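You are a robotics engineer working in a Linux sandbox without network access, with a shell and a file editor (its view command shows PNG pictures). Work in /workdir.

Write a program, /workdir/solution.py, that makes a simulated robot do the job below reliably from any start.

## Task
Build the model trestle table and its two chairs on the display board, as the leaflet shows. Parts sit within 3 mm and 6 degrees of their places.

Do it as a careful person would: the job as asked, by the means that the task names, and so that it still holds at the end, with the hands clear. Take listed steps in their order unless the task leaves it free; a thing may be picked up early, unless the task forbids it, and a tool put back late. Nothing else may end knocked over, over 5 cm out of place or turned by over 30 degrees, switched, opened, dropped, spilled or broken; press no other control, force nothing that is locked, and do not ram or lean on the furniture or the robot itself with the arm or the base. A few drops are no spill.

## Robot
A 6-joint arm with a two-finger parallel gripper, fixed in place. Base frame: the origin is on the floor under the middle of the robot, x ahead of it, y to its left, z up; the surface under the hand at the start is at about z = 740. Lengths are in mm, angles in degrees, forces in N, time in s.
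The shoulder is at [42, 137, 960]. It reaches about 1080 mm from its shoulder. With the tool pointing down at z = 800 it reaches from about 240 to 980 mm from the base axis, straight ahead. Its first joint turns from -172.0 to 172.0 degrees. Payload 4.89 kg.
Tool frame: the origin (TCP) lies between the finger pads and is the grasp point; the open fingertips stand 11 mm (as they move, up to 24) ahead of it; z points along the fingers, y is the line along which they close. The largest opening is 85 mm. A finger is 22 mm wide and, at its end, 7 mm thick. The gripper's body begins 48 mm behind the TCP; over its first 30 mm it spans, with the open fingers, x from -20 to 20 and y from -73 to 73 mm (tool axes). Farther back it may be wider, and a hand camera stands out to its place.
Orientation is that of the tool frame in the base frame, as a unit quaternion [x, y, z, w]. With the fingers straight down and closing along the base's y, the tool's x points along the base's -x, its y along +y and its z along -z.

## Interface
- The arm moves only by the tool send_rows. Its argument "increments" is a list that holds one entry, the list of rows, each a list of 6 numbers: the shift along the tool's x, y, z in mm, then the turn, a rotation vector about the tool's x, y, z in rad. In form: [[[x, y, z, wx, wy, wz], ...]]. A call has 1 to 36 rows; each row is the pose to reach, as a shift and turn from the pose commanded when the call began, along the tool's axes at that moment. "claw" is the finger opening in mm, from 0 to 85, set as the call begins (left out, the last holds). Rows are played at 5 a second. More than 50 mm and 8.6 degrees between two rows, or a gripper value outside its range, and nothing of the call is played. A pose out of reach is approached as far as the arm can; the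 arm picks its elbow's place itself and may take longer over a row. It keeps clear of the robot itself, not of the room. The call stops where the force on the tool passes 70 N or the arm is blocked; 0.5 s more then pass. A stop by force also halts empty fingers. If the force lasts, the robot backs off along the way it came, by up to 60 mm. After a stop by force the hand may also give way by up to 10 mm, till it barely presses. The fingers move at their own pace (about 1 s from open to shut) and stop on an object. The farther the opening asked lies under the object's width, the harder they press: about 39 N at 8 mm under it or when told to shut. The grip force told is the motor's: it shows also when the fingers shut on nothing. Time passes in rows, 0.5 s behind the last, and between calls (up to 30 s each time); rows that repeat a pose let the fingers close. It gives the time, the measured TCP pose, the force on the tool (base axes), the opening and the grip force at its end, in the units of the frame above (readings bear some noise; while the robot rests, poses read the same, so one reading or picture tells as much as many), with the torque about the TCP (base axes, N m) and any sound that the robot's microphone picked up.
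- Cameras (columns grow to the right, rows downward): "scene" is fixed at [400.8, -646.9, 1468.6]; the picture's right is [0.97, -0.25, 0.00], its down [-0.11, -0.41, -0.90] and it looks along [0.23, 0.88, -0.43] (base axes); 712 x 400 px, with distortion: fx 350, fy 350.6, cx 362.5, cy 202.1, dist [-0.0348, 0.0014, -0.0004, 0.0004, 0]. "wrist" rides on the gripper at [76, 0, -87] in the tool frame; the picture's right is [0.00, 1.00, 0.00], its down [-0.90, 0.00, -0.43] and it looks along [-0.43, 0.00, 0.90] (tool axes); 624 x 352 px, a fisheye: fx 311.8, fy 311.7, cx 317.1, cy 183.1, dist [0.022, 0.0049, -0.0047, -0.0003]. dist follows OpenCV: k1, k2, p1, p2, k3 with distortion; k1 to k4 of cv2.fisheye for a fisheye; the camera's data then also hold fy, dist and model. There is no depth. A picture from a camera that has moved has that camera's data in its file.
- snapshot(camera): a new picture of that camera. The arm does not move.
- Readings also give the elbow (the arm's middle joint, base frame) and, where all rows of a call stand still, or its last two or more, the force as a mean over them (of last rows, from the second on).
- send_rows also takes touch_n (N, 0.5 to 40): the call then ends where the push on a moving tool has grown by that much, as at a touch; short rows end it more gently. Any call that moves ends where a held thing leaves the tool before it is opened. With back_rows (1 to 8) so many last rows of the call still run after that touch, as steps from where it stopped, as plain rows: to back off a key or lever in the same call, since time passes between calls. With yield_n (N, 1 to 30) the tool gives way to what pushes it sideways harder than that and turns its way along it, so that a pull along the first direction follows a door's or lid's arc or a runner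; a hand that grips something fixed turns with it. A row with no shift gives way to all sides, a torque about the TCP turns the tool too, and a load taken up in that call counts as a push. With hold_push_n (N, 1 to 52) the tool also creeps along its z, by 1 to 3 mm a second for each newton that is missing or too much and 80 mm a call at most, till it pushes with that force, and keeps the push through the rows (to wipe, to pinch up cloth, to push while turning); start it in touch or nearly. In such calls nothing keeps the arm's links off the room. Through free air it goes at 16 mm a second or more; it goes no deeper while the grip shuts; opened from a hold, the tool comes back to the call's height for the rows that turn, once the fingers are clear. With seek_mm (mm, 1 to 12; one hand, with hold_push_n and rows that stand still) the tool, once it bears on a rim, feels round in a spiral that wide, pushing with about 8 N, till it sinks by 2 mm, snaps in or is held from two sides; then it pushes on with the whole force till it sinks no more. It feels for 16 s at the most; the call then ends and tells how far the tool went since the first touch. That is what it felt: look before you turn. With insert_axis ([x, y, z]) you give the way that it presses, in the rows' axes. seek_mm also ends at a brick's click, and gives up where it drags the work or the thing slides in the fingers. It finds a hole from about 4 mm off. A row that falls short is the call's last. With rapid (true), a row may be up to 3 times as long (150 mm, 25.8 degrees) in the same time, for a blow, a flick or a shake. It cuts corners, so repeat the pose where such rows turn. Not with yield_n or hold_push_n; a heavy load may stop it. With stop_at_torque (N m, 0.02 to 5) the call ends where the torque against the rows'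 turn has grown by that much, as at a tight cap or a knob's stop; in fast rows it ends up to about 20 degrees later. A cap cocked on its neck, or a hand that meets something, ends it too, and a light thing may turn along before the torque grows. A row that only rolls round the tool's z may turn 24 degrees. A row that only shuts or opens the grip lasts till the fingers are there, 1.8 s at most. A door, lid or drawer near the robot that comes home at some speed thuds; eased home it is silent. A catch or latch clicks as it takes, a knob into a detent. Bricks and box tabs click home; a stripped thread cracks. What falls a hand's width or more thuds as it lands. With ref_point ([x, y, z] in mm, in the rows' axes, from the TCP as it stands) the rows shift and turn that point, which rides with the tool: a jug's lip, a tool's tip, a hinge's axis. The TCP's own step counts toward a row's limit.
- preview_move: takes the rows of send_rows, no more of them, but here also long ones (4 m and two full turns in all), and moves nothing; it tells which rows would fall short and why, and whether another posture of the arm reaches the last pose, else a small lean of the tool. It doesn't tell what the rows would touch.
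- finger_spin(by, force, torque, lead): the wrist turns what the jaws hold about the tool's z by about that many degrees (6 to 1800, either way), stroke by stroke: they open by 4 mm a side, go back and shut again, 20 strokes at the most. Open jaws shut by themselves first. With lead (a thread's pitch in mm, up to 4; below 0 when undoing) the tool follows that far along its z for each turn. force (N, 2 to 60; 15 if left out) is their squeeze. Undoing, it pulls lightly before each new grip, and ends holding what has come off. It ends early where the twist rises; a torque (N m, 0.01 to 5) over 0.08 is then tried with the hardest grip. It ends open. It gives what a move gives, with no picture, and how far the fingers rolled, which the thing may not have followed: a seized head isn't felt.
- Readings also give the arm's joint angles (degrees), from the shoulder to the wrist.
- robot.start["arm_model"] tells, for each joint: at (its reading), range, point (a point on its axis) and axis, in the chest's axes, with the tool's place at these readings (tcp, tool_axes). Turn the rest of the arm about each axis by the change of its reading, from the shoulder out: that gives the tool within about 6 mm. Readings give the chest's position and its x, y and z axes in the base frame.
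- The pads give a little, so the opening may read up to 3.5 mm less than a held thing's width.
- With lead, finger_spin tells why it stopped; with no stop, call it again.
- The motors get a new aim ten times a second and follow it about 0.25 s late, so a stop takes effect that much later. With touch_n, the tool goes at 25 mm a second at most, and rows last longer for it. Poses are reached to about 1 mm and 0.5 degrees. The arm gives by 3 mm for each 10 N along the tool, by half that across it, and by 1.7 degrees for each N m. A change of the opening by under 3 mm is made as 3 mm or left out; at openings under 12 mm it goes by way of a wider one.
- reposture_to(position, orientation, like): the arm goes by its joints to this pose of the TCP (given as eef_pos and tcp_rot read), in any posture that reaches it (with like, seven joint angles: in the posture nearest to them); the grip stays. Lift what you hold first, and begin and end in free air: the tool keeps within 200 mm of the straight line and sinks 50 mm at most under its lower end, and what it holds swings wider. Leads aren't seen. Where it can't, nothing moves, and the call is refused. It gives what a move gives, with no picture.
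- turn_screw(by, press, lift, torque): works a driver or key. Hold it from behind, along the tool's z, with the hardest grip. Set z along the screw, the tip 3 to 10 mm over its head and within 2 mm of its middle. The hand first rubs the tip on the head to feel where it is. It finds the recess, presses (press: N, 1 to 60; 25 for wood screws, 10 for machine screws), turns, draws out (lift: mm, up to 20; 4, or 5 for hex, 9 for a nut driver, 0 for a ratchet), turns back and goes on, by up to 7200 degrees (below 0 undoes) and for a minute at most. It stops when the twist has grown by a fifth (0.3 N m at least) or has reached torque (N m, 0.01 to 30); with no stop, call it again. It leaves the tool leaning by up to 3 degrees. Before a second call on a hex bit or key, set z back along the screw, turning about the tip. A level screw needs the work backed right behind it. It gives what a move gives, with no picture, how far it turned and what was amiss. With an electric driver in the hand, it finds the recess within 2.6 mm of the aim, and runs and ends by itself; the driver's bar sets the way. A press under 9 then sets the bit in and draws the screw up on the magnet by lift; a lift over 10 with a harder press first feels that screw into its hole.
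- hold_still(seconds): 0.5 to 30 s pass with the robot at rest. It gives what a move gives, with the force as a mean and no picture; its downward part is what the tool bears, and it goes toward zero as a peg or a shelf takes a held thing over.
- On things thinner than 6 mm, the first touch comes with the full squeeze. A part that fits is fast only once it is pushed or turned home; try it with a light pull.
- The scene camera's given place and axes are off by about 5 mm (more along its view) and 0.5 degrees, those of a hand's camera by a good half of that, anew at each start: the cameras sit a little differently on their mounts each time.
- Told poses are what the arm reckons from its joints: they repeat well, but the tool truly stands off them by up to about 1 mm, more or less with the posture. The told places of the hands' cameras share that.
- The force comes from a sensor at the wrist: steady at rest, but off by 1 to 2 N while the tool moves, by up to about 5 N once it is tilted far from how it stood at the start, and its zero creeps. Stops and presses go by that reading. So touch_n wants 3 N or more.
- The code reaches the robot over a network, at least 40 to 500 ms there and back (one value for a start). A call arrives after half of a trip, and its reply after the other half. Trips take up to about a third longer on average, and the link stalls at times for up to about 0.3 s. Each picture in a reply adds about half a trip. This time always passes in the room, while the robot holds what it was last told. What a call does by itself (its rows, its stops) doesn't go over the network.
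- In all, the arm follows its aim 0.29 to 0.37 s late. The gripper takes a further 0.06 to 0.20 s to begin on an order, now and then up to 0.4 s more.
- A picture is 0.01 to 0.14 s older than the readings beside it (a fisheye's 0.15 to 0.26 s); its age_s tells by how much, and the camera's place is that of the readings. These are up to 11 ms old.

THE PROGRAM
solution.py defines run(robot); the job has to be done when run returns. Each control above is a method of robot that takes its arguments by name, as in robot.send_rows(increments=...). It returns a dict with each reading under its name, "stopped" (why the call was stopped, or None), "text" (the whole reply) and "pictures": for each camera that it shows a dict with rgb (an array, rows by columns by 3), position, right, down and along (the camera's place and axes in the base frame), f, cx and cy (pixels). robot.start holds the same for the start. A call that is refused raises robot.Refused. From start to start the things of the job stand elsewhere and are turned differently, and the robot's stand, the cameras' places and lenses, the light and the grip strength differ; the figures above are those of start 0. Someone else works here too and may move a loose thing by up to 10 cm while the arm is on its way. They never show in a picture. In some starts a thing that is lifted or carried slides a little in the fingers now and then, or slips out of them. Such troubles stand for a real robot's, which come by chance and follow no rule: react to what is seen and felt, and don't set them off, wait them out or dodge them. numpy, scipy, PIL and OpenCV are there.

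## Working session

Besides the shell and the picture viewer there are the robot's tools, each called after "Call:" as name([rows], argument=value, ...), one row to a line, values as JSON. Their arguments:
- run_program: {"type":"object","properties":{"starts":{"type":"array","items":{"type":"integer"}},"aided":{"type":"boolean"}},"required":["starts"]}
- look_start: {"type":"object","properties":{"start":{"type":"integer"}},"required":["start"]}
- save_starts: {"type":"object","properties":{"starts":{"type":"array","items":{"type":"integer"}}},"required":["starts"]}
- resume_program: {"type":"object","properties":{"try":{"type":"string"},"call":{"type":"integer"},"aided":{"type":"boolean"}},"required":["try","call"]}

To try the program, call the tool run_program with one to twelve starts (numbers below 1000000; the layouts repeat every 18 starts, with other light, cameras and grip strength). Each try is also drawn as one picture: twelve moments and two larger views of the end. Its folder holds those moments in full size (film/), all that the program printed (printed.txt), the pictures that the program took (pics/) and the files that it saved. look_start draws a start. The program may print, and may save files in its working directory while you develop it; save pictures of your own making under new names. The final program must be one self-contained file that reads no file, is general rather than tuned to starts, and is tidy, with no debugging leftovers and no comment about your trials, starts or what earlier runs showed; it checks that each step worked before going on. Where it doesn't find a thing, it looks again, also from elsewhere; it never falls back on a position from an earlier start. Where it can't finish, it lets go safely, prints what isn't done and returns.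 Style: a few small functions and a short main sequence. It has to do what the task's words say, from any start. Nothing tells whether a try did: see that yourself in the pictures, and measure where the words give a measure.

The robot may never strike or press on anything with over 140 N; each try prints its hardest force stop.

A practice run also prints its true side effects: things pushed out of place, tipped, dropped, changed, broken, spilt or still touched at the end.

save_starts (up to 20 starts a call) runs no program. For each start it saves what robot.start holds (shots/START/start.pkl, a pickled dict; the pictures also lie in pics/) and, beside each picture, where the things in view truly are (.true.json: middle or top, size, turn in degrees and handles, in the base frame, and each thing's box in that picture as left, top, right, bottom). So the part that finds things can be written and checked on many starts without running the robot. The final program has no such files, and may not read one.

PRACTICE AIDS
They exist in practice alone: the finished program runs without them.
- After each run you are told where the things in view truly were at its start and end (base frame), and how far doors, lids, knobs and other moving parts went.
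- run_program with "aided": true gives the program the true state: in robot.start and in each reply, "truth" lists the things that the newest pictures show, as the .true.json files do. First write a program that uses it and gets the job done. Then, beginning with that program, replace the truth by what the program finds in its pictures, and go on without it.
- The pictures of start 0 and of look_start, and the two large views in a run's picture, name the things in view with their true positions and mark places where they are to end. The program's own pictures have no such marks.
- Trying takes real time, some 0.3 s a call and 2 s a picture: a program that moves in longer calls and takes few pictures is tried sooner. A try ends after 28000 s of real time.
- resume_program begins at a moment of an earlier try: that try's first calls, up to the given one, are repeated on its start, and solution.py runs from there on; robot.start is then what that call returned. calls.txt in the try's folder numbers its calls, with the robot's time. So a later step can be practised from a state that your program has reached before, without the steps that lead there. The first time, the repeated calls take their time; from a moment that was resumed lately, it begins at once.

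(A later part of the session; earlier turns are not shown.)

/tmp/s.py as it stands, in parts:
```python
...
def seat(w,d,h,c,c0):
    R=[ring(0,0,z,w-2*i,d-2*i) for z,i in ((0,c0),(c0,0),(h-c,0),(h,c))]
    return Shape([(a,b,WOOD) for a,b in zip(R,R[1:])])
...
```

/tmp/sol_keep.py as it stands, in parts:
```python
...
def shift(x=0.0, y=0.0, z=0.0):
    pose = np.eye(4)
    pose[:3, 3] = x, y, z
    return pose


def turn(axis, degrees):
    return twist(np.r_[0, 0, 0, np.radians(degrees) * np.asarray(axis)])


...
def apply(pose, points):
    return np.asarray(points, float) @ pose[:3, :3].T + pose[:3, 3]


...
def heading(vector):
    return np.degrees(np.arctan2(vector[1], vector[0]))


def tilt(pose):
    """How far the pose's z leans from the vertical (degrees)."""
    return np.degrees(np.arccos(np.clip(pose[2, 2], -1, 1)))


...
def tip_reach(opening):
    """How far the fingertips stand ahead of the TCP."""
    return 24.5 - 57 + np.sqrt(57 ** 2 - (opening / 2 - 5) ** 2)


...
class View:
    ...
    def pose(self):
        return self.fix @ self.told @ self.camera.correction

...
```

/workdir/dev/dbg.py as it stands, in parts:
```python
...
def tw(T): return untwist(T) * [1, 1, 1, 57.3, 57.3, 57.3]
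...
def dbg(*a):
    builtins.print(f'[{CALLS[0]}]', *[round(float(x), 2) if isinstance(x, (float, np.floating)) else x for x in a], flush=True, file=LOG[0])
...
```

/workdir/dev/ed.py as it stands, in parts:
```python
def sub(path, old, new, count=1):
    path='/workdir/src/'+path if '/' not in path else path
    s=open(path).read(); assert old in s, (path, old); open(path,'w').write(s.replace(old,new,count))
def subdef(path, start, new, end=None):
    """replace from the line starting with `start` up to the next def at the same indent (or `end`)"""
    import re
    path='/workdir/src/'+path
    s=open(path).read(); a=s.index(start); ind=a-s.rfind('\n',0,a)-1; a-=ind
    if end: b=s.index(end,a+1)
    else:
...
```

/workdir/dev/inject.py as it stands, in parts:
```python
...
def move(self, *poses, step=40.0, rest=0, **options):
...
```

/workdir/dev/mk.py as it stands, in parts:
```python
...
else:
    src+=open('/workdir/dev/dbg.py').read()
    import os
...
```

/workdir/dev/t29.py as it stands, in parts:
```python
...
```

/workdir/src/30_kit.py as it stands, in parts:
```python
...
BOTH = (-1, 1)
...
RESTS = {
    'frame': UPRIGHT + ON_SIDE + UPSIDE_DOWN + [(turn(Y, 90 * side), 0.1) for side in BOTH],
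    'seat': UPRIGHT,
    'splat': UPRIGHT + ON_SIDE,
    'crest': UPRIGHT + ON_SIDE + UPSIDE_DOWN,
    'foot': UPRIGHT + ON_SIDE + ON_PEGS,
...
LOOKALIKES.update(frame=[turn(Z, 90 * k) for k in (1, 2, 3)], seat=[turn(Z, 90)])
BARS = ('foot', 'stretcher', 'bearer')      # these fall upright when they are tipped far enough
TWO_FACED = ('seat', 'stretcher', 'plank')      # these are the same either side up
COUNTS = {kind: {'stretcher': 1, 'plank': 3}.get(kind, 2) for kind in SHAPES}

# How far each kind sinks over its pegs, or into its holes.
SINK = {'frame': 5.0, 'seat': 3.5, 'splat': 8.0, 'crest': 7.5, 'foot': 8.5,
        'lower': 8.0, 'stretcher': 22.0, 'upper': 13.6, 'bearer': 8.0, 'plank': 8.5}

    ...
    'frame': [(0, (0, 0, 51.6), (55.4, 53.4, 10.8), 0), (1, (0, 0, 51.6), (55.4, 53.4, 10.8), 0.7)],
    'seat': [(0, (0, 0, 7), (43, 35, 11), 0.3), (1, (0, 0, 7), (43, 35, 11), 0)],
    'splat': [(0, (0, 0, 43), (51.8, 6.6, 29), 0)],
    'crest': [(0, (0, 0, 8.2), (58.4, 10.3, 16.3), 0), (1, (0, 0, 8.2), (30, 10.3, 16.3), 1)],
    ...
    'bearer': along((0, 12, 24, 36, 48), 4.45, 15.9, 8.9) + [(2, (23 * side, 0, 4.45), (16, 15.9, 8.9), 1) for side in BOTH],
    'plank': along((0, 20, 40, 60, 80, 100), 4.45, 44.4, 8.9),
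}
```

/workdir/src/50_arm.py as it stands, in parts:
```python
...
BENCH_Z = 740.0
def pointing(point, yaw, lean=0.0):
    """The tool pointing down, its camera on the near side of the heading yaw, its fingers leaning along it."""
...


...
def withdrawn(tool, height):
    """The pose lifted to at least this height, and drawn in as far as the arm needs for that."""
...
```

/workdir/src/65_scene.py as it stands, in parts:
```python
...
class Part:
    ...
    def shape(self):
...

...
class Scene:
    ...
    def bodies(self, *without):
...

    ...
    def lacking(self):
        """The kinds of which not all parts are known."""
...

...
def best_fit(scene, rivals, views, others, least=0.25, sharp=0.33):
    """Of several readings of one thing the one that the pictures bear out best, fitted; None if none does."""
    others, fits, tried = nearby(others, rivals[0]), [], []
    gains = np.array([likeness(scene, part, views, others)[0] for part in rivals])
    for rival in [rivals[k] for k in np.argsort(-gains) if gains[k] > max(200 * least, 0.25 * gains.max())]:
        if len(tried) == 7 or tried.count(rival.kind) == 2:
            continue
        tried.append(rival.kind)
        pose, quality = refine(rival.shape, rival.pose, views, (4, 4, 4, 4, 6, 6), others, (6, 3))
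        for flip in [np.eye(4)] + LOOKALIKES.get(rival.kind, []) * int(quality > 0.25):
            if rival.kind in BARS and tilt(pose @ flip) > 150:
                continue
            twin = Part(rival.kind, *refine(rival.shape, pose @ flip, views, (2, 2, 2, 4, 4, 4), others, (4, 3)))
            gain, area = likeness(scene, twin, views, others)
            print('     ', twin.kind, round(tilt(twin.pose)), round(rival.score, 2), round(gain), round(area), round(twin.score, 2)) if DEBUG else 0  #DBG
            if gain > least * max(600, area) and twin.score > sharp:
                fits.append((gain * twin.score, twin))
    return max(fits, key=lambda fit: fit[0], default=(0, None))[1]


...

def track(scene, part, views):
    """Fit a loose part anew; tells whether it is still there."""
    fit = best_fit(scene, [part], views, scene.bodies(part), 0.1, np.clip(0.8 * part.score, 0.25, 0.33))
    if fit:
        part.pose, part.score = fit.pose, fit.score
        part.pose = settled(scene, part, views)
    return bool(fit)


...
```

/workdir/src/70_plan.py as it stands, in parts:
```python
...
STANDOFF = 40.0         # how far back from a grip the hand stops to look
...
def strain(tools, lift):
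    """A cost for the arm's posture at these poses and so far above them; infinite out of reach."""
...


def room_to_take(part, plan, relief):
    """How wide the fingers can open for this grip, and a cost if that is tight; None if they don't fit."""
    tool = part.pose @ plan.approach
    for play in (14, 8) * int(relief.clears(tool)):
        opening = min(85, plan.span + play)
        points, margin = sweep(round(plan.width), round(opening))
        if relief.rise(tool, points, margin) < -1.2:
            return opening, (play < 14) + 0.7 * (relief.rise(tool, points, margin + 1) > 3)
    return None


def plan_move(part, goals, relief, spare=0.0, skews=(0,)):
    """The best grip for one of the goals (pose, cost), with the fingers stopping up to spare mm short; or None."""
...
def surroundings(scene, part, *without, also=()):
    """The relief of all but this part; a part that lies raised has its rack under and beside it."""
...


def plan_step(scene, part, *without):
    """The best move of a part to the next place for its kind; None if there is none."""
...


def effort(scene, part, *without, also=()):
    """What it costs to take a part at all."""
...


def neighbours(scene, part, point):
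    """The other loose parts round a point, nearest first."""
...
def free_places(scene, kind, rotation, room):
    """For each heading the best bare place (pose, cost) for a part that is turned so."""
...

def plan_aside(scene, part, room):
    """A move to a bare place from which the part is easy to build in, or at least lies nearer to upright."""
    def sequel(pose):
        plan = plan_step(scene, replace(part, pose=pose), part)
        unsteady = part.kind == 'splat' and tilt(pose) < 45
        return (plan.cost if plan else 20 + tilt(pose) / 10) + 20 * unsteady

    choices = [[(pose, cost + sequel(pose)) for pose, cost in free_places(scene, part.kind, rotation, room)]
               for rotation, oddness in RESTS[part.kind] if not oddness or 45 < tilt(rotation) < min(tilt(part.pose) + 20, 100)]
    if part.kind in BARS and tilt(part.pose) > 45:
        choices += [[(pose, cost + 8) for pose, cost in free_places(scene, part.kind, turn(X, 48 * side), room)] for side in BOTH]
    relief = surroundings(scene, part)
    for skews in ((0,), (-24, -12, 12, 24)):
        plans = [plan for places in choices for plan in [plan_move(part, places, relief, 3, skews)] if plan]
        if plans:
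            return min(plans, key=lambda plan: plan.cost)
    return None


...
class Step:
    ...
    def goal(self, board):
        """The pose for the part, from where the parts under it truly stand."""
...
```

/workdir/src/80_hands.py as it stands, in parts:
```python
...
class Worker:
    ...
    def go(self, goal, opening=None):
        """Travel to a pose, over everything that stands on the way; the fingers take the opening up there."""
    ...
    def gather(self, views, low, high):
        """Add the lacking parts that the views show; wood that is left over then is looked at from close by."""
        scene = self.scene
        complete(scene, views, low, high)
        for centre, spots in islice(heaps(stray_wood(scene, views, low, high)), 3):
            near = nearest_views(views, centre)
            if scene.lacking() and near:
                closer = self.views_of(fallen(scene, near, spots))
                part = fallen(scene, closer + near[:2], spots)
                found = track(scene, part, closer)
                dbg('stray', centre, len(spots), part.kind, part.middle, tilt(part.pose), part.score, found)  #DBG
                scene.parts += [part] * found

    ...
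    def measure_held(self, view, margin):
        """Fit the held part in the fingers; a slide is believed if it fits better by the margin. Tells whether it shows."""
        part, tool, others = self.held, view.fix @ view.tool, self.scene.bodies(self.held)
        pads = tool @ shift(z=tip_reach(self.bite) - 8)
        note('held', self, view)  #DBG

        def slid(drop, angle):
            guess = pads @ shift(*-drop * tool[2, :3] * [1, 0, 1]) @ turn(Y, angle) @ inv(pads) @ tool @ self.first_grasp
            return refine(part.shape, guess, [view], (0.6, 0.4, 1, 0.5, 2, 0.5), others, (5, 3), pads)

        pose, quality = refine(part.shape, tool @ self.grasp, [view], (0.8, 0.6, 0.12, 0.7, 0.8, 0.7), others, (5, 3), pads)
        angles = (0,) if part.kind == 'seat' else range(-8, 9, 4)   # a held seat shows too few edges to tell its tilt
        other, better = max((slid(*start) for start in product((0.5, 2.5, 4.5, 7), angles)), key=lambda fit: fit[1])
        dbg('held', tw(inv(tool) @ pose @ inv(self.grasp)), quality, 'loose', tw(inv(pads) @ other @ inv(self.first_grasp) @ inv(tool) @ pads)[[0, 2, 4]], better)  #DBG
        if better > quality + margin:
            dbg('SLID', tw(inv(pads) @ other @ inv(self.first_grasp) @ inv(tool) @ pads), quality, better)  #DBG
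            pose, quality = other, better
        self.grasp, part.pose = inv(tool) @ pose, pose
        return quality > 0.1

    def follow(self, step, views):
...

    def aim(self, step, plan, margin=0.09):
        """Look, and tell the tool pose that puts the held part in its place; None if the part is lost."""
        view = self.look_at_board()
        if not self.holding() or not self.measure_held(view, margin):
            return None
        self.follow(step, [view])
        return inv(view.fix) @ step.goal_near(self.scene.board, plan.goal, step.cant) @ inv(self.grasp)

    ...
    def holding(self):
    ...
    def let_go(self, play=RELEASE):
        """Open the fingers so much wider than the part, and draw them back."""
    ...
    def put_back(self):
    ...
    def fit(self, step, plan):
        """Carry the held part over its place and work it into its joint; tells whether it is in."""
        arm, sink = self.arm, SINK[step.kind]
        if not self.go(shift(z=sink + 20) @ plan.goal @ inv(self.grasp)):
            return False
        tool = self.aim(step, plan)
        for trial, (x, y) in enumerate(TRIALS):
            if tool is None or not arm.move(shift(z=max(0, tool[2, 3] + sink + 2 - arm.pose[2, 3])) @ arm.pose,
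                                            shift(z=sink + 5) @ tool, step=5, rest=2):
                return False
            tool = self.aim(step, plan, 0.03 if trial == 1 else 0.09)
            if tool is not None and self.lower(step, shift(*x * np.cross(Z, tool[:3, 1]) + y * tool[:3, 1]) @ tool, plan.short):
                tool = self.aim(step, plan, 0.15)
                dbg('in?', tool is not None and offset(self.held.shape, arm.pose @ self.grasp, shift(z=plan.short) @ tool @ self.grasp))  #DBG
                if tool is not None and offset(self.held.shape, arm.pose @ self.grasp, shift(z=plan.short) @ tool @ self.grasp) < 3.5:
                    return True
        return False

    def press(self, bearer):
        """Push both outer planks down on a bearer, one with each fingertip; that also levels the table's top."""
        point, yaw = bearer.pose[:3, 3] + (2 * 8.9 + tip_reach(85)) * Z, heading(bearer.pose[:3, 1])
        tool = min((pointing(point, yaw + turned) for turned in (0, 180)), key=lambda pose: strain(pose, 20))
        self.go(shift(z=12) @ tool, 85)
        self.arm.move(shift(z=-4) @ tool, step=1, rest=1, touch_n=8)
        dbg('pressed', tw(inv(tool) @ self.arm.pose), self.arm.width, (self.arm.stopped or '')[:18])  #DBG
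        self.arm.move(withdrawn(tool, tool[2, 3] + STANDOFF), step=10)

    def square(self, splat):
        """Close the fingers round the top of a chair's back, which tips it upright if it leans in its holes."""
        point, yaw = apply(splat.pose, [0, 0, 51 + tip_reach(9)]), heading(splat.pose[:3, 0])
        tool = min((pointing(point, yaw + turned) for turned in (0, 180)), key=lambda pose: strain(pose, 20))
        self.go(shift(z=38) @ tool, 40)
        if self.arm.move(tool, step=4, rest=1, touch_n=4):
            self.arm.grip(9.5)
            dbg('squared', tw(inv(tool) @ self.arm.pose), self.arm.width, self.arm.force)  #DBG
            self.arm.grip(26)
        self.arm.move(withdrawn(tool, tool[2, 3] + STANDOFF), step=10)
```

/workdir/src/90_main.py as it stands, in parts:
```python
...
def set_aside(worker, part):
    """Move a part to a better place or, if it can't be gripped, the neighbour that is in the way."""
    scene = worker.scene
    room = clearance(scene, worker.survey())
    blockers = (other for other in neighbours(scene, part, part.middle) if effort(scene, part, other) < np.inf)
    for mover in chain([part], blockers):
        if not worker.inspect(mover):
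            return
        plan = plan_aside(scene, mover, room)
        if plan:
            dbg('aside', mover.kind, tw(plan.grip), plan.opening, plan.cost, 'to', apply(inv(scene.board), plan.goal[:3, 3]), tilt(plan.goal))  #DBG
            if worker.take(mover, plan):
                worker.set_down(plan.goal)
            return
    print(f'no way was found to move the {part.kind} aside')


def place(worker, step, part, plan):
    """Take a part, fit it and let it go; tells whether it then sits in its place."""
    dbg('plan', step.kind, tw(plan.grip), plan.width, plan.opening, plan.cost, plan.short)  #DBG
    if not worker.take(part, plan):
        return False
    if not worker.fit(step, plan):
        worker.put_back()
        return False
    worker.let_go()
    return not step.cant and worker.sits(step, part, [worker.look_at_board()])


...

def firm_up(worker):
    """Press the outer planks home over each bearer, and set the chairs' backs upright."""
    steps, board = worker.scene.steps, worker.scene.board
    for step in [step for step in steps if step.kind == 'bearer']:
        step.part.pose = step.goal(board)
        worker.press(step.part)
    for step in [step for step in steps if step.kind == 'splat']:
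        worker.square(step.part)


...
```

```bash
cd /workdir/dev && cat > /tmp/e.py <<'E'
import sys; sys.path.insert(0,'/workdir/dev')
from ed import *
sub('30_kit.py',"""BARS = ('foot', 'stretcher', 'bearer')      # these fall upright when they are tipped far enough
TWO_FACED = ('seat', 'stretcher', 'plank')      # these are the same either side up
""","""BARS = ('foot', 'stretcher', 'bearer')
TWO_FACED = ('seat', 'stretcher', 'plank')      # these are the same either side up
# Set down tipped like this, at a cost, a part that stands on its side falls upright or at least flat.
TIPPED = {kind: [(turn(X, 48 * side), 8) for side in BOTH] for kind in BARS + ('plank',)}
TIPPED.update(seat=[(turn(axis, 48 * side), 8) for axis in (X, Y) for side in BOTH],
              splat=[(turn(X, 42 * way) @ turn(Y, 90 * side), 35) for way in BOTH for side in BOTH])
""")
sub('30_kit.py',"(1, (0, 0, 7), (43, 35, 11), 0)],","(1, (0, 0, 7), (43, 35, 11), 0), (2, (0, 0, 6.9), (39, 31, 13.8), 1)],")
sub('30_kit.py',"(51.8, 6.6, 29), 0)],","(51.8, 6.6, 29), 0)] + [(1, (22.5 * side, 0, 33), (6.7, 6.6, 49), 5) for side in BOTH],")
sub('30_kit.py',"4.45, 44.4, 8.9),\n","4.45, 44.4, 8.9) + [(2, (0, 0, 4.45), (24, 44.4, 8.9), 1)],\n")
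subdef('70_plan.py','def plan_aside','''def plan_aside(scene, part, room, *without):
    """A move to a bare place from which the part is easy to build in, or at least lies nearer to upright."""
    def sequel(pose):
        plan = plan_step(scene, replace(part, pose=pose), part)
        unsteady = part.kind == 'splat' and tilt(pose) < 45
        return (plan.cost if plan else 20 + tilt(pose) / 10) + 20 * unsteady

    choices = [[(pose, cost + sequel(pose)) for pose, cost in free_places(scene, part.kind, rotation, room)]
               for rotation, oddness in RESTS[part.kind] if not oddness or 45 < tilt(rotation) < min(tilt(part.pose) + 20, 100)]
    choices += [[(pose, cost + extra) for pose, cost in free_places(scene, part.kind, rotation, room)]
                for rotation, extra in TIPPED.get(part.kind, []) if tilt(part.pose) > 45]
    relief = surroundings(scene, part, *without)
    for skews in ((0,), (-24, -12, 12, 24)):
        plans = [plan for places in choices for plan in [plan_move(part, places, relief, 3, skews)] if plan]
        if plans:
            return min(plans, key=lambda plan: plan.cost)
    return None
''')
sub('90_main.py',"""    blockers = (other for other in neighbours(scene, part, part.middle) if effort(scene, part, other) < np.inf)
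    for mover in chain([part], blockers):
""","""    others = neighbours(scene, part, part.middle)
    blockers = (other for k, other in enumerate(others) if plan_aside(scene, part, room, *others[:k + 1]))
    for mover in chain([part], islice(blockers, 1)):
""")
sub('80_hands.py',"Tells whether it shows.","Tells how well it shows.")
sub('80_hands.py',"        return quality > 0.1\n","        return quality\n")
sub('80_hands.py',"""    def aim(self, step, plan, margin=0.09):""","""    def aim(self, step, plan, margin=0.09, least=0.1):""")
sub('80_hands.py',"if not self.holding() or not self.measure_held(view, margin):","if not self.holding() or self.measure_held(view, margin) < least:")
sub('80_hands.py',"tool = self.aim(step, plan, 0.15)","tool = self.aim(step, plan, 0.15, 0)")
E
python /tmp/e.py; time python t29.py
```

```text
[[  0.93   0.    -0.37 411.82]
 [ -0.37  -0.01  -0.93 330.96]
 [ -0.01   1.    -0.01 756.  ]
 [  0.     0.     0.     1.  ]] [409.27 324.55 755.91]
4354 591
effort 1.2369256651869427 step None aside c12.6 w43 lean11/32 s0.0 goal tilt 48
[[ -0.2    0.72  -0.67 720.74]
 [  0.18   0.7    0.69 466.72]
 [  0.96   0.02  -0.27 779.51]
 [  0.     0.     0.     1.  ]] [699.06 489.28 770.72]
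3064 360
effort 7.241122878144937 step c14.8 w7 lean31/75 s0.0 goal tilt 0 aside c37.6 w7 lean31/75 s0.0 goal tilt 0
real	0m22.651s
user	0m22.206s
sys	0m0.600s
```

```bash
cd /workdir/dev && cat > /tmp/e.py <<'E'
import sys; sys.path.insert(0,'/workdir/dev')
from ed import *
sub('30_kit.py',"turn(Y, 90 * side), 35)","turn(Y, 90 * side), 15)")
sub('65_scene.py',"def track(scene, part, views):","def track(scene, part, views, least=0.1):")
sub('65_scene.py',"scene.bodies(part), 0.1, np.clip","scene.bodies(part), least, np.clip")
sub('65_scene.py',"""            if gain > least * max(600, area) and twin.score > sharp:
""","""            sunk = apply(twin.pose, twin.shape.corners)[:, 2].min() < BENCH_Z - 10
            if gain > least * max(600, area) and twin.score > sharp and not sunk:
""")
sub('80_hands.py',"found = track(scene, part, closer)","found = track(scene, part, closer, 0.25)")
subdef('80_hands.py','def press(self','''    def touch(self, point, yaw, opening, force):
        """Lower the fingertips to either side of a point; tells how far above it they meet something."""
        tool = upright(point + tip_reach(opening) * Z, yaw)
        self.go(shift(z=20) @ tool, opening)
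        self.arm.move(shift(z=-4) @ tool, step=1, rest=1, touch_n=force)
        height = self.arm.pose[2, 3] - tool[2, 3]
        dbg('pressed', tw(inv(tool) @ self.arm.pose), self.arm.width, (self.arm.stopped or '')[:18])  #DBG
        self.arm.move(withdrawn(tool, tool[2, 3] + STANDOFF), step=10)
        return height

    def landed(self, step, seat):
        """Feel whether a lost seat has dropped into its frame, where it hardly shows."""
        seat.pose = step.goal(self.scene.board)
        found = abs(self.touch(apply(seat.pose, seat.shape.high * Z), heading(seat.pose[:3, 1]), 20, 4)) < 2
        self.scene.parts += [seat] * int(found)
        return found
''')
sub('80_hands.py',"""        point, yaw = apply(splat.pose, [0, 0, 51 + tip_reach(9)]), heading(splat.pose[:3, 0])
        tool = min((pointing(point, yaw + turned) for turned in (0, 180)), key=lambda pose: strain(pose, 20))
""","""        tool = upright(apply(splat.pose, [0, 0, 51 + tip_reach(9)]), heading(splat.pose[:3, 0]))
""")
sub('70_plan.py',"def room_to_take(",'''def upright(point, yaw):
    """The tool pointing straight down at this heading or the opposite one, whichever the arm finds easier."""
    return min((pointing(point, yaw + turned) for turned in (0, 180)), key=lambda tool: strain(tool, 20))


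def room_to_take(''')
sub('90_main.py',"""        worker.put_back()
        return False
    worker.let_go()""","""        worker.put_back()
        return step.kind == 'seat' and 'seat' in worker.scene.lacking() and worker.landed(step, part)
    worker.let_go()""")
subdef('90_main.py','def firm_up','''def firm_up(worker):
    """Press the outer planks home over each bearer, one with each fingertip, and set the chairs' backs upright."""
    steps, board = worker.scene.steps, worker.scene.board
    for step in [step for step in steps if step.kind == 'bearer']:
        step.part.pose = step.goal(board)
        worker.touch(step.part.pose[:3, 3] + 2 * 8.9 * Z, heading(step.part.pose[:3, 1]), 85, 8)
    for step in [step for step in steps if step.kind == 'splat']:
        worker.square(step.part)
''')
E
python /tmp/e.py; cd ..; grep -H "stray" runs/02[012]*/log.txt | cut -c6-150; cat dev/t6.py; (time bash dev/all6.sh) 2>&1 | tail -50
```

```text
022_start59/log.txt:[227] stray [695.93 494.62 756.89] 873 splat [699.06 489.28 770.72] 105.69 0.55 True
022_start64/log.txt:[188] stray [338.5  339.28 782.05] 41 seat [350.5  347.27 746.75] 76.86 0.44 True
022_start67/log.txt:[80] stray [749.33 618.29 762.29] 4828 frame [756.76 622.99 768.51] 180.0 0.47 True
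022_start67/log.txt:[510] stray [415.4  532.52 765.89] 268 lower [405.83 537.34 763.75] 106.22 0.53 True
022_start67/log.txt:[666] stray [545.82 439.84 765.91] 442 upper [558.93 430.2  771.1 ] 103.21 0.47 True
022_start69/log.txt:[100] stray [409.94 322.38 761.85] 828 seat [409.27 324.55 755.91] 90.74 0.65 True
022_start69/log.txt:[261] stray [169.4  554.61 758.05] 1314 foot [171.3  554.87 764.26] 18.17 0.4 True
import lib
from data import *
from truth import truth
lib.DEBUG=int(os.environ.get('DEBUG',0))
res={}
for i in map(int,sys.argv[1:]):
    board,views=data(i); views=views[7:]; t=time.time()
    sc=Scene(board,views,leaflet_steps()); t1=time.time()-t
    complete(sc,views,sc.low,sc.high); parts=sc.parts
    print(i,sc.low,len(parts),'t',round(time.time()-t,1), 'minq',round(min(p.score for p in parts),2))
    left=list(parts)
    for x in truth(i):
        p=min(left,key=lambda p:np.linalg.norm(p.middle-x['centre'])); d=np.linalg.norm(p.middle-x['centre'])
        ax=p.pose[:3,1] if x['kind'] in('foot','lower','upper','bearer') else p.pose[:3,0]
        per=360 if x['kind']=='frame' else 180
        dy=(heading(ax)-x['yaw']+per/2)%per-per/2
        if d<15: left.remove(p)
        if d>4 or p.kind!=x['kind'] or (abs(dy)>5 and x['tilt']<45) or abs(tilt(p.pose)-x['tilt'])>10: print('   ',x['kind'],x['centre'],x['tilt'],'->',p.kind,round(d),'dyaw',round(dy),'tilt',round(tilt(p.pose)),round(p.score,2))
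    if sorted(p.kind for p in left)!=['plank']*3+['stretcher']: print('    extra',[(p.kind,apply(inv(board),p.middle).round(),round(p.score,2)) for p in left if p.kind not in('plank','stretcher')],len(left))
    pickle.dump([(p.kind,p.pose,p.score) for p in parts],open(f'/tmp/parts{i}.pkl','wb'))
0 [-580.  -267.5] 20 t 23.7 minq 0.46
1 [-580.  -267.5] 20 t 20.8 minq 0.47
2 [-577.5 -267.5] 20 t 22.2 minq 0.54
3 [-580.  -267.5] 20 t 20.3 minq 0.45
4 [-582.5 -267.5] 20 t 22.9 minq 0.58
    bearer [684, -174, 760.0] 0 -> bearer 0 dyaw 0 tilt 10 0.63
5 [-580.  -267.5] 20 t 21.4 minq 0.49
6 [-577.5 -267.5] 20 t 24.3 minq 0.49
7 [-577.5 -267.5] 20 t 24.3 minq 0.41
8 [-577.5 -267.5] 20 t 28.5 minq 0.54
9 [-580.  -267.5] 20 t 23.3 minq 0.4
10 [-587.5 -267.5] 20 t 22.3 minq 0.45
11 [-580.  -267.5] 20 t 21.9 minq 0.5
12 [-580.  -267.5] 20 t 20.7 minq 0.36
13 [-577.5 -267.5] 20 t 23.1 minq 0.49
14 [-592.5 -267.5] 20 t 20.9 minq 0.5
15 [-580.  -267.5] 20 t 23.0 minq 0.45
16 [-577.5 -267.5] 20 t 23.2 minq 0.45
17 [-580.  -267.5] 20 t 25.5 minq 0.51

real	3m30.856s
user	6m47.333s
sys	0m0.764s
```

```bash
cd /workdir && DROP=0.3 python dev/mk.py
```

```text
(no output)
```

Call:
run_program(starts=[54,59,64,69,56,61], aided=true)

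```text
start 54: the program ran to its end; ended at 1055 s after 292 calls; force stops 0; side effects: none; picture: runs/023_start54/film.png
truly, at the start (base frame, mm): table foot middle [678.0, 128.0, 750.0], turned 29.0 degrees; lower arch middle [630.0, 244.0, 766.0], turned -41.0 degrees; upper arch middle [728.0, 179.0, 759.0], turned -143.0 degrees; table bearer middle [306.0, 360.0, 748.0], turned 48.0 degrees; chair frame middle [772.0, -32.0, 769.0], turned 129.0 degrees; chair splat middle [788.0, 351.0, 776.0], turned -45.0 degrees; crest rail middle [700.0, -8.0, 748.0], turned 61.0 degrees; leather seat middle [814.0, 133.0, 747.0], turned 45.0 degrees; table foot middle [563.0, 135.0, 750.0], turned 68.0 degrees; lower arch middle [484.0, 205.0, 766.0], turned 28.0 degrees; upper arch middle [668.0, 523.0, 759.0], turned 28.0 degrees; table bearer middle [449.0, 325.0, 760.0], turned -141.0 degrees; chair frame middle [739.0, 556.0, 769.0], turned 178.0 degrees; chair splat middle [856.0, 283.0, 776.0], turned -45.0 degrees; crest rail middle [746.0, 67.0, 748.0], turned -121.0 degrees; leather seat middle [916.0, 183.0, 747.0], turned 113.0 degrees
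truly, at the end (base frame, mm): table foot middle [678.0, 128.0, 750.0], turned 29.0 degrees; lower arch middle [630.0, 244.0, 766.0], turned -41.0 degrees; upper arch middle [728.0, 179.0, 759.0], turned -143.0 degrees; table bearer middle [306.0, 360.0, 748.0], turned 48.0 degrees; chair frame middle [866.0, -83.0, 768.0], turned -56.0 degrees; chair splat middle [788.0, 351.0, 776.0], turned -45.0 degrees; crest rail middle [700.0, -8.0, 748.0], turned 61.0 degrees; leather seat middle [814.0, 133.0, 747.0], turned 45.0 degrees; table foot middle [563.0, 135.0, 750.0], turned 68.0 degrees; lower arch middle [484.0, 205.0, 766.0], turned 28.0 degrees; upper arch middle [668.0, 523.0, 759.0], turned 28.0 degrees; table bearer middle [449.0, 325.0, 760.0], turned -141.0 degrees; chair frame middle [554.0, 538.0, 778.0], turned -45.0 degrees; chair splat middle [856.0, 283.0, 776.0], turned -45.0 degrees; crest rail middle [746.0, 67.0, 748.0], turned -121.0 degrees; leather seat middle [916.0, 183.0, 747.0], turned 113.0 degrees
the frame has slipped from the fingers
the frame is not where it was seen
the frame is not where it was seen
the frame is not where it was seen
stopped: no frame was found
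not built in: frame, seat, seat, splat, splat, crest, crest, foot, foot, lower, lower, stretcher, upper, upper, bearer, bearer, plank, plank, plank

start 59: the program ran to its end; ended at 2056 s after 806 calls; force stops 0; side effects: none; picture: runs/023_start59/film.png
truly, at the start (base frame, mm): table foot middle [533.0, 307.0, 750.0], turned 65.0 degrees; lower arch middle [408.0, 337.0, 766.0], turned 14.0 degrees; upper arch middle [614.0, 182.0, 759.0], turned -48.0 degrees; table bearer middle [325.0, 419.0, 760.0], turned 49.0 degrees; chair frame middle [795.0, 644.0, 769.0], turned 48.0 degrees; chair splat middle [737.0, 444.0, 776.0], turned -45.0 degrees; crest rail middle [441.0, 379.0, 748.0], turned 150.0 degrees; leather seat middle [864.0, 197.0, 747.0], turned -137.0 degrees; table foot middle [727.0, 76.0, 750.0], turned -32.0 degrees; lower arch middle [885.0, 328.0, 766.0], turned 29.0 degrees; upper arch middle [668.0, 141.0, 759.0], turned -43.0 degrees; table bearer middle [241.0, 535.0, 748.0], turned -114.0 degrees; chair frame middle [772.0, 231.0, 769.0], turned 48.0 degrees; chair splat middle [805.0, 376.0, 776.0], turned -45.0 degrees; crest rail middle [651.0, 243.0, 748.0], turned -19.0 degrees; leather seat middle [896.0, 444.0, 747.0], turned 135.0 degrees
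truly, at the end (base frame, mm): chair frame middle [601.0, 562.0, 777.0], turned -45.0 degrees; chair splat middle [534.0, 659.0, 830.0], turned -45.0 degrees; crest rail middle [534.0, 659.0, 864.0], turned 135.0 degrees; leather seat middle [517.0, 641.0, 809.0], turned 135.0 degrees; table bearer middle [541.0, 472.0, 843.0], turned 135.0 degrees; chair frame middle [519.0, 644.0, 777.0], turned -45.0 degrees; chair splat middle [616.0, 577.0, 830.0], turned -45.0 degrees; crest rail middle [616.0, 577.0, 864.0], turned -45.0 degrees; leather seat middle [599.0, 559.0, 809.0], turned 135.0 degrees; table plank middle [518.0, 560.0, 848.0], turned 135.0 degrees; table plank middle [486.0, 528.0, 848.0], turned 135.0 degrees; table plank middle [453.0, 495.0, 848.0], turned -45.0 degrees; display board middle [507.0, 549.0, 751.0], turned -45.0 degrees; short batten rest middle [340.0, 437.0, 746.0], turned -40.0 degrees; parts block middle [750.0, 389.0, 749.0], turned -45.0 degrees; long batten rest middle [253.0, 746.0, 746.0], turned -35.0 degrees
the splat is not where it was seen
the crest has slipped from the fingers
the foot has slipped from the fingers
the upper is not where it was seen
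the bearer has slipped from the fingers
the bearer is not between the fingers
the bearer is not where it was seen
the bearer has slipped from the fingers
the plank has slipped from the fingers
the plank has slipped from the fingers
the table and both chairs are built

start 64: the program ran to its end; ended at 2269 s after 925 calls; force stops 0; side effects: none; picture: runs/023_start64/film.png
truly, at the start (base frame, mm): table foot middle [575.0, 183.0, 750.0], turned -132.0 degrees; lower arch middle [754.0, 129.0, 766.0], turned -158.0 degrees; upper arch middle [825.0, 46.0, 759.0], turned -112.0 degrees; table bearer middle [443.0, 336.0, 760.0], turned 45.0 degrees; chair frame middle [901.0, 400.0, 769.0], turned -126.0 degrees; chair splat middle [780.0, 389.0, 776.0], turned -42.0 degrees; crest rail middle [788.0, 551.0, 748.0], turned -27.0 degrees; leather seat middle [835.0, 138.0, 747.0], turned -62.0 degrees; table foot middle [684.0, 97.0, 750.0], turned 53.0 degrees; lower arch middle [916.0, 206.0, 766.0], turned -146.0 degrees; upper arch middle [848.0, 95.0, 760.0], turned -142.0 degrees; table bearer middle [366.0, 334.0, 748.0], turned -130.0 degrees; chair frame middle [634.0, 242.0, 769.0], turned 117.0 degrees; chair splat middle [851.0, 325.0, 776.0], turned -42.0 degrees; crest rail middle [765.0, 217.0, 748.0], turned 62.0 degrees; leather seat middle [981.0, 316.0, 747.0], turned -72.0 degrees
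truly, at the end (base frame, mm): table foot middle [500.0, 511.0, 764.0], turned -45.0 degrees; lower arch middle [610.0, 401.0, 792.0], turned -45.0 degrees; upper arch middle [681.0, 114.0, 747.0], turned 35.0 degrees; table bearer middle [637.0, 221.0, 748.0], turned 105.0 degrees; chair frame middle [590.0, 573.0, 777.0], turned -45.0 degrees; chair splat middle [605.0, 589.0, 830.0], turned -45.0 degrees; crest rail middle [687.0, 505.0, 864.0], turned -45.0 degrees; leather seat middle [587.0, 571.0, 809.0], turned -45.0 degrees; table foot middle [610.0, 401.0, 764.0], turned 135.0 degrees; lower arch middle [500.0, 511.0, 792.0], turned -45.0 degrees; upper arch middle [499.0, 511.0, 824.0], turned -45.0 degrees; table bearer middle [366.0, 334.0, 748.0], turned -130.0 degrees; chair frame middle [672.0, 491.0, 777.0], turned -45.0 degrees; chair splat middle [687.0, 506.0, 830.0], turned -45.0 degrees; crest rail middle [604.0, 589.0, 864.0], turned 135.0 degrees; leather seat middle [669.0, 488.0, 809.0], turned -45.0 degrees
the seat has slipped from the fingers
the seat has slipped from the fingers
the seat has slipped from the fingers
the crest has slipped from the fingers
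the foot has slipped from the fingers
the foot has slipped from the fingers
the upper has slipped from the fingers
the upper is not where it was seen
the upper has slipped from the fingers
the upper was not gripped as planned
the upper has slipped from the fingers
the upper was not gripped as planned
the upper was not gripped as planned
the upper was not gripped as planned
the upper was not gripped as planned
stopped: the upper could not be fitted
not built in: upper, bearer, bearer, plank, plank, plank

start 69: the program ran to its end; ended at 1555 s after 653 calls; force stops 0; side effects: none; picture: runs/023_start69/film.png
truly, at the start (base frame, mm): table foot middle [508.0, 157.0, 750.0], turned 44.0 degrees; lower arch middle [886.0, 193.0, 766.0], turned -100.0 degrees; upper arch middle [771.0, 409.0, 759.0], turned -110.0 degrees; table bearer middle [284.0, 421.0, 760.0], turned 50.0 degrees; chair frame middle [611.0, 297.0, 769.0], turned -141.0 degrees; chair splat middle [734.0, 361.0, 776.0], turned -43.0 degrees; crest rail middle [628.0, 199.0, 748.0], turned -106.0 degrees; leather seat middle [804.0, 22.0, 747.0], turned -55.0 degrees; table foot middle [705.0, -11.0, 750.0], turned -120.0 degrees; lower arch middle [842.0, 123.0, 766.0], turned -106.0 degrees; upper arch middle [735.0, 495.0, 759.0], turned 120.0 degrees; table bearer middle [336.0, 440.0, 760.0], turned 53.0 degrees; chair frame middle [732.0, 155.0, 769.0], turned -108.0 degrees; chair splat middle [804.0, 296.0, 776.0], turned -43.0 degrees; crest rail middle [619.0, 97.0, 748.0], turned 140.0 degrees; leather seat middle [411.0, 331.0, 747.0], turned 160.0 degrees
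truly, at the end (base frame, mm): table foot middle [540.0, 401.0, 764.0], turned 135.0 degrees; lower arch middle [429.0, 511.0, 792.0], turned -45.0 degrees; table bearer middle [541.0, 402.0, 843.0], turned 135.0 degrees; chair frame middle [602.0, 491.0, 777.0], turned -45.0 degrees; chair splat middle [534.0, 588.0, 830.0], turned -45.0 degrees; crest rail middle [535.0, 588.0, 864.0], turned -44.0 degrees; leather seat middle [516.0, 569.0, 809.0], turned -45.0 degrees; table foot middle [429.0, 511.0, 764.0], turned -45.0 degrees; lower arch middle [540.0, 402.0, 792.0], turned -45.0 degrees; chair frame middle [519.0, 573.0, 777.0], turned -45.0 degrees; chair splat middle [617.0, 506.0, 830.0], turned -45.0 degrees; crest rail middle [617.0, 506.0, 864.0], turned 135.0 degrees; leather seat middle [599.0, 487.0, 809.0], turned 135.0 degrees; table stretcher middle [484.0, 457.0, 800.0], turned 135.0 degrees; table plank middle [517.0, 490.0, 848.0], turned 136.0 degrees; table plank middle [485.0, 457.0, 848.0], turned 135.0 degrees
the seat has slipped from the fingers
the seat has slipped from the fingers
the foot has slipped from the fingers
the upper has slipped from the fingers
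the bearer has slipped from the fingers
the table and both chairs are built

start 56: the program ran to its end; ended at 2208 s after 838 calls; force stops 0; side effects: none; picture: runs/023_start56/film.png
truly, at the start (base frame, mm): table foot middle [602.0, 225.0, 750.0], turned 43.0 degrees; lower arch middle [872.0, 108.0, 766.0], turned -49.0 degrees; upper arch middle [701.0, 636.0, 759.0], turned -121.0 degrees; table bearer middle [343.0, 493.0, 748.0], turned -88.0 degrees; chair frame middle [959.0, 360.0, 769.0], turned -41.0 degrees; chair splat middle [795.0, 458.0, 776.0], turned -45.0 degrees; crest rail middle [711.0, 221.0, 748.0], turned -116.0 degrees; leather seat middle [763.0, 297.0, 747.0], turned 151.0 degrees; table foot middle [693.0, 111.0, 750.0], turned 45.0 degrees; lower arch middle [892.0, 298.0, 766.0], turned 167.0 degrees; upper arch middle [856.0, 504.0, 759.0], turned -175.0 degrees; table bearer middle [545.0, 375.0, 756.0], turned 46.0 degrees; chair frame middle [664.0, 333.0, 769.0], turned -53.0 degrees; chair splat middle [864.0, 390.0, 776.0], turned -45.0 degrees; crest rail middle [799.0, 136.0, 748.0], turned -144.0 degrees; leather seat middle [818.0, 243.0, 747.0], turned -52.0 degrees
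truly, at the end (base frame, mm): table foot middle [611.0, 472.0, 764.0], turned 135.0 degrees; lower arch middle [611.0, 471.0, 792.0], turned -45.0 degrees; chair frame middle [672.0, 562.0, 777.0], turned -45.0 degrees; chair splat middle [606.0, 658.0, 830.0], turned -45.0 degrees; crest rail middle [686.0, 577.0, 864.0], turned -45.0 degrees; leather seat middle [587.0, 640.0, 809.0], turned 135.0 degrees; table foot middle [500.0, 582.0, 764.0], turned 135.0 degrees; lower arch middle [501.0, 582.0, 792.0], turned 135.0 degrees; table bearer middle [611.0, 471.0, 843.0], turned 136.0 degrees; chair frame middle [590.0, 643.0, 777.0], turned -45.0 degrees; chair splat middle [687.0, 577.0, 830.0], turned -45.0 degrees; crest rail middle [605.0, 658.0, 864.0], turned 135.0 degrees; leather seat middle [669.0, 559.0, 809.0], turned -45.0 degrees; table stretcher middle [556.0, 527.0, 800.0], turned 135.0 degrees; table plank middle [556.0, 527.0, 848.0], turned 135.0 degrees; table plank middle [588.0, 560.0, 848.0], turned 135.0 degrees
the frame has slipped from the fingers
the frame has slipped from the fingers
the upper has slipped from the fingers
the foot has slipped from the fingers
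the lower has slipped from the fingers
the lower was not gripped as planned
the lower has slipped from the fingers
the lower has slipped from the fingers
the upper has slipped from the fingers
the upper has slipped from the fingers
the table and both chairs are built

start 61: the program ran to its end; ended at 1558 s after 627 calls; force stops 0; side effects: none; picture: runs/023_start61/film.png
truly, at the start (base frame, mm): table foot middle [606.0, 178.0, 750.0], turned 49.0 degrees; lower arch middle [667.0, 79.0, 766.0], turned -16.0 degrees; upper arch middle [885.0, 232.0, 753.0], turned 119.0 degrees; table bearer middle [531.0, 299.0, 755.0], turned 72.0 degrees; chair frame middle [915.0, 394.0, 769.0], turned 27.0 degrees; chair splat middle [797.0, 374.0, 776.0], turned -41.0 degrees; crest rail middle [485.0, 227.0, 748.0], turned 141.0 degrees; leather seat middle [1002.0, 274.0, 747.0], turned 19.0 degrees; table foot middle [850.0, 115.0, 750.0], turned -69.0 degrees; lower arch middle [830.0, -24.0, 766.0], turned 46.0 degrees; upper arch middle [745.0, 42.0, 759.0], turned 125.0 degrees; table bearer middle [222.0, 494.0, 748.0], turned -137.0 degrees; chair frame middle [829.0, 507.0, 769.0], turned 171.0 degrees; chair splat middle [870.0, 311.0, 776.0], turned -41.0 degrees; crest rail middle [697.0, 226.0, 748.0], turned -123.0 degrees; leather seat middle [736.0, 111.0, 747.0], turned -177.0 degrees
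truly, at the end (base frame, mm): table foot middle [606.0, 178.0, 750.0], turned 49.0 degrees; lower arch middle [667.0, 79.0, 766.0], turned -16.0 degrees; upper arch middle [885.0, 232.0, 753.0], turned 119.0 degrees; table bearer middle [531.0, 299.0, 755.0], turned 72.0 degrees; chair frame middle [670.0, 489.0, 777.0], turned 135.0 degrees; chair splat middle [765.0, 383.0, 755.0], turned -24.0 degrees; crest rail middle [485.0, 227.0, 748.0], turned 141.0 degrees; leather seat middle [673.0, 492.0, 809.0], turned -45.0 degrees; table foot middle [850.0, 115.0, 750.0], turned -69.0 degrees; lower arch middle [830.0, -24.0, 766.0], turned 46.0 degrees; upper arch middle [745.0, 42.0, 759.0], turned 125.0 degrees; table bearer middle [222.0, 494.0, 748.0], turned -137.0 degrees; chair frame middle [590.0, 573.0, 777.0], turned -45.0 degrees; chair splat middle [308.0, 446.0, 743.0], turned 104.0 degrees; crest rail middle [697.0, 226.0, 748.0], turned -123.0 degrees; leather seat middle [587.0, 571.0, 809.0], turned 135.0 degrees
the frame has slipped from the fingers
the frame has slipped from the fingers
the splat is not where it was seen
the frame has slipped from the fingers
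the seat has slipped from the fingers
the seat is not where it was seen
the seat was not gripped as planned
the seat was not gripped as planned
the seat was not gripped as planned
the seat was not gripped as planned
the fingers met something beside the seat
the seat was not gripped as planned
the seat was not gripped as planned
stopped: the seat could not be fitted
not built in: seat, splat, splat, crest, crest, foot, foot, lower, lower, stretcher, upper, upper, bearer, bearer, plank, plank, plank
```

```bash
cd /workdir && grep -Ev "\] (fix|under|down) " runs/023_start61/log.txt | cut -c1-150 | head -90
```

```text
[36] === step 0 cpu 34
[40] settle 0.37 0.38 -0.13
[40] inspect frame [ 0.33  0.31  0.26  0.19 -0.04 -0.43] 0.62 z 0.0 tilt 0.0
[40] plan frame [   0.      1.09   64.04  124.73 -124.73    5.45] 55.4 69.4 2.97 0.0
[43] pregrasp [-0.32  0.37  0.02  0.   -0.01  0.14] 0.67
[45] grip 55.4 56.0 39.4 [0.1 0.  0.7]
[47] STOP stopped in row 5: the held thing left the tool; the commanded pose is now the measured one
[47] set down [  6.42 -18.4  -49.12   0.72  -0.49 -10.51] stopped in row 5: the held thing left the tool; the commande lost
[49] >>> the frame has slipped from the fingers
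[58] settle 0.49 0.27 0.16
[58] inspect frame [-0.32  0.19  0.5   0.09  0.15 -0.13] 0.61 z 0.0 tilt 0.0
[58] plan frame [ -1.62   0.    60.79   0.   170.01   0.  ] 53.4 67.4 3.26 0.0
[61] pregrasp [-0.21 -0.1   0.04 -0.01 -0.01 -0.04] 0.6
[63] grip 53.4 54.0 39.0 [-0.6  0.3  0.3]
[65] STOP stopped in row 6: the held thing left the tool; the commanded pose is now the measured one
[65] INJECT at [852.44 428.14 880.5 ]
[67] set down [ 129.33  216.41 -104.3     8.62   -0.08   49.9 ] dropped lost
[69] >>> the frame has slipped from the fingers
[78] settle 11.7 167.14 1.44
[78] stray [861.39 391.15 761.98] 835 frame [858.99 369.16 777.03] 167.14 0.48 True
[82] settle 2.32 178.41 0.62
[82] inspect frame [-0.24  0.05  0.56 -0.54 -0.22 -0.1 ] 0.54 z 57.02 tilt 180.0
[107] settle 2.48 178.1 0.58
[107] inspect frame [-0.11  0.19 -0.    0.   -0.   -0.09] 0.55 z 57.02 tilt 180.0
[107] aside frame [  0.    13.07  32.94  27.41 -27.41  86.94] 69.4 38.51 to [-120.   -171.49   26.7 ] 90.09
[110] pregrasp [ 0.02  0.29 -0.04  0.02 -0.01 -0.72] 0.51
[112] grip 55.4 58.0 39.6 [-1.1  0.1 -1.2]
[115] set down [ 1.13  0.44 -0.99 -0.08  0.33  0.03] stopped in row 12: the force on the tool changed by as much  
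[122] settle 1.79 88.91 -0.9
[122] inspect frame [ -0.11  -1.48  -1.04   0.31   0.25 179.7 ] 0.62 z 26.7 tilt 90.0
[147] settle 2.39 88.82 -1.43
[147] inspect frame [-0.   -0.   -0.03  0.    0.05 -0.  ] 0.64 z 26.7 tilt 90.0
[147] aside frame [  0.    -4.78  51.6  -69.29 -69.29 -69.29] 69.4 10.2 to [-493.51 -200.     26.7 ] 90.05
[150] pregrasp [-0.15  0.04  0.28  0.03  0.12  0.01] 0.53
[152] grip 55.4 56.0 39.2 [0.3 0.2 0.5]
[155] set down [-0.14 -0.68  0.11 -0.01 -0.15  0.1 ] stopped in row 13: the force on the tool changed by as much  
[162] settle 0.97 88.78 -0.16
[162] inspect frame [ -0.1    0.18  -0.46   0.09  -0.33 179.93] 0.55 z 26.7 tilt 90.0
[187] settle 0.89 88.63 -0.06
[187] inspect frame [-0.01  0.   -0.09 -0.    0.01  0.  ] 0.55 z 26.7 tilt 90.0
[187] aside frame [  0.     2.28  53.2   94.16 -94.16  49.02] 69.4 9.66 to [-135. -185.    0.] 0.11
[190] pregrasp [-0.57  0.04 -0.09 -0.02  0.26  0.  ] 0.54
[192] grip 55.4 56.0 39.9 [ 0.6 -0.7  2.9]
[195] set down [-0.23  0.24 -0.27 -0.03  0.14 -0.25] stopped in row 13: the force on the tool changed by as much  
[202] settle 0.65 0.22 0.41
[202] inspect frame [ 0.46 -0.59  0.2   0.04 -0.27  0.1 ] 0.63 z 0.0 tilt 0.0
[202] plan frame [   0.      0.     66.78  127.29 -127.29    0.  ] 55.4 69.4 1.21 0.0
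[205] pregrasp [-0.22 -0.11  0.04  0.01  0.   -0.05] 0.67
[207] grip 55.4 56.0 38.9 [-0.2  0.   0.8]
[210] held [0.06 0.24 0.03 0.04 0.2  0.04] 0.76 loose [0.08 0.14 0.03] 0.77
[212] held [ 0.01  0.01  0.02  0.03 -0.1   0.01] 0.75 loose [0.06 0.13 0.07] 0.75
[213] insert err [-0.27 -0.4   0.12  0.04  0.09 -0.04] [-0.4 -0.5  3.9] [-0.08, 0.1, -0.02]  None
[214] held [-0.14 -0.02  0.01 -0.07  0.21 -0.01] 0.66 loose [0.07 0.12 0.05] 0.71
[214] in? 0.58
[217] verify [ 0.24  0.12  0.15 -0.18  0.03  0.12] 0.74 offset 0.53 home 0.73 0.35
[217] === step 1 cpu 93
[222] settle 11.69 165.84 1.72
[222] inspect frame [-0.12  0.13 -0.82  0.48  1.21  0.01] 0.47 z 65.6 tilt 165.84
[247] settle 11.64 164.5 2.1
[247] inspect frame [-0.39 -0.   -0.82  0.05  1.41 -0.08] 0.48 z 66.31 tilt 164.5
[251] >>> the splat is not where it was seen
[259] settle 11.56 164.75 2.11
[259] inspect frame [ 0.15  0.01  0.08 -0.   -0.27  0.03] 0.47 z 66.26 tilt 164.75
[284] settle 11.16 164.8 2.51
[284] inspect frame [ 0.2  -0.02 -0.34  0.   -0.05  0.  ] 0.46 z 66.64 tilt 164.8
[288] settle 1.33 0.48 5.07
[288] inspect splat [-0.01 -0.14  0.27  0.23  0.35  0.07] 0.57 z 4.0 tilt 0.0
[288] aside splat [ 22.5    0.    42.47   0.   180.01   0.  ] 20.6 28.71 to [-150. -185.    0.] 0.11
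[291] pregrasp [ 0.95 -0.08  0.    0.02 -0.   -0.19] 0.72
[293] grip 6.6 6.9 39.9 [-0.4  0.3  0.7]
[296] set down [ 0.03  0.03 -0.23  0.18 -0.05 -0.04] stopped in row 13: the force on the tool changed by as much  
[303] settle 11.93 164.51 1.8
[303] inspect frame [-0.57  0.37  0.45  0.04  0.29  0.15] 0.48 z 66.03 tilt 164.51
[328] settle 11.41 165.13 2.17
[328] inspect frame [ 0.33  0.03 -0.14 -0.02 -0.65 -0.05] 0.48 z 66.25 tilt 165.13
[328] aside frame [  9.6    0.    34.97   0.   -30.    -0.  ] 67.4 16.93 to [-459.69 -185.75   27.7 ] 90.09
[331] pregrasp [ 0.57 -0.04  0.17 -0.01  0.01 -0.02] 0.35
[333] grip 53.4 54.5 38.4 [-0.4  0.2 -1. ]
[335] INJECT at [813.31 377.83 957.71]
[337] set down [ 337.64 -498.15  223.92  -19.94  -49.42   58.2 ] dropped lost
[339] >>> the frame has slipped from the fingers
[348] settle 4.23 85.91 10.0
[348] inspect frame [-0.36 -4.54  1.15 -3.7   0.5  -0.09] 0.49 z 38.7 tilt 90.0
[373] settle 4.6 85.98 9.62
[373] inspect frame [-0.05 -0.   -0.27 -0.   -0.33 -0.  ] 0.49 z 38.7 tilt 90.0
[373] aside frame [  0.    -4.78  51.6  -69.29 -69.29 -69.29] 69.4 10.12 to [-493.51 -200.     26.7 ] 90.05
[376] pregrasp [-0.21 -0.   -1.23 -0.    1.03 -0.  ] 0.33
[378] grip 55.4 56.0 39.8 [0.7 0.3 0.8]
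[381] set down [-0.03 -0.3  -1.71  0.03 -0.29  0.1 ] stopped in row 14: the force on the tool changed by as much  
[388] settle 1.02 88.94 -0.16
```

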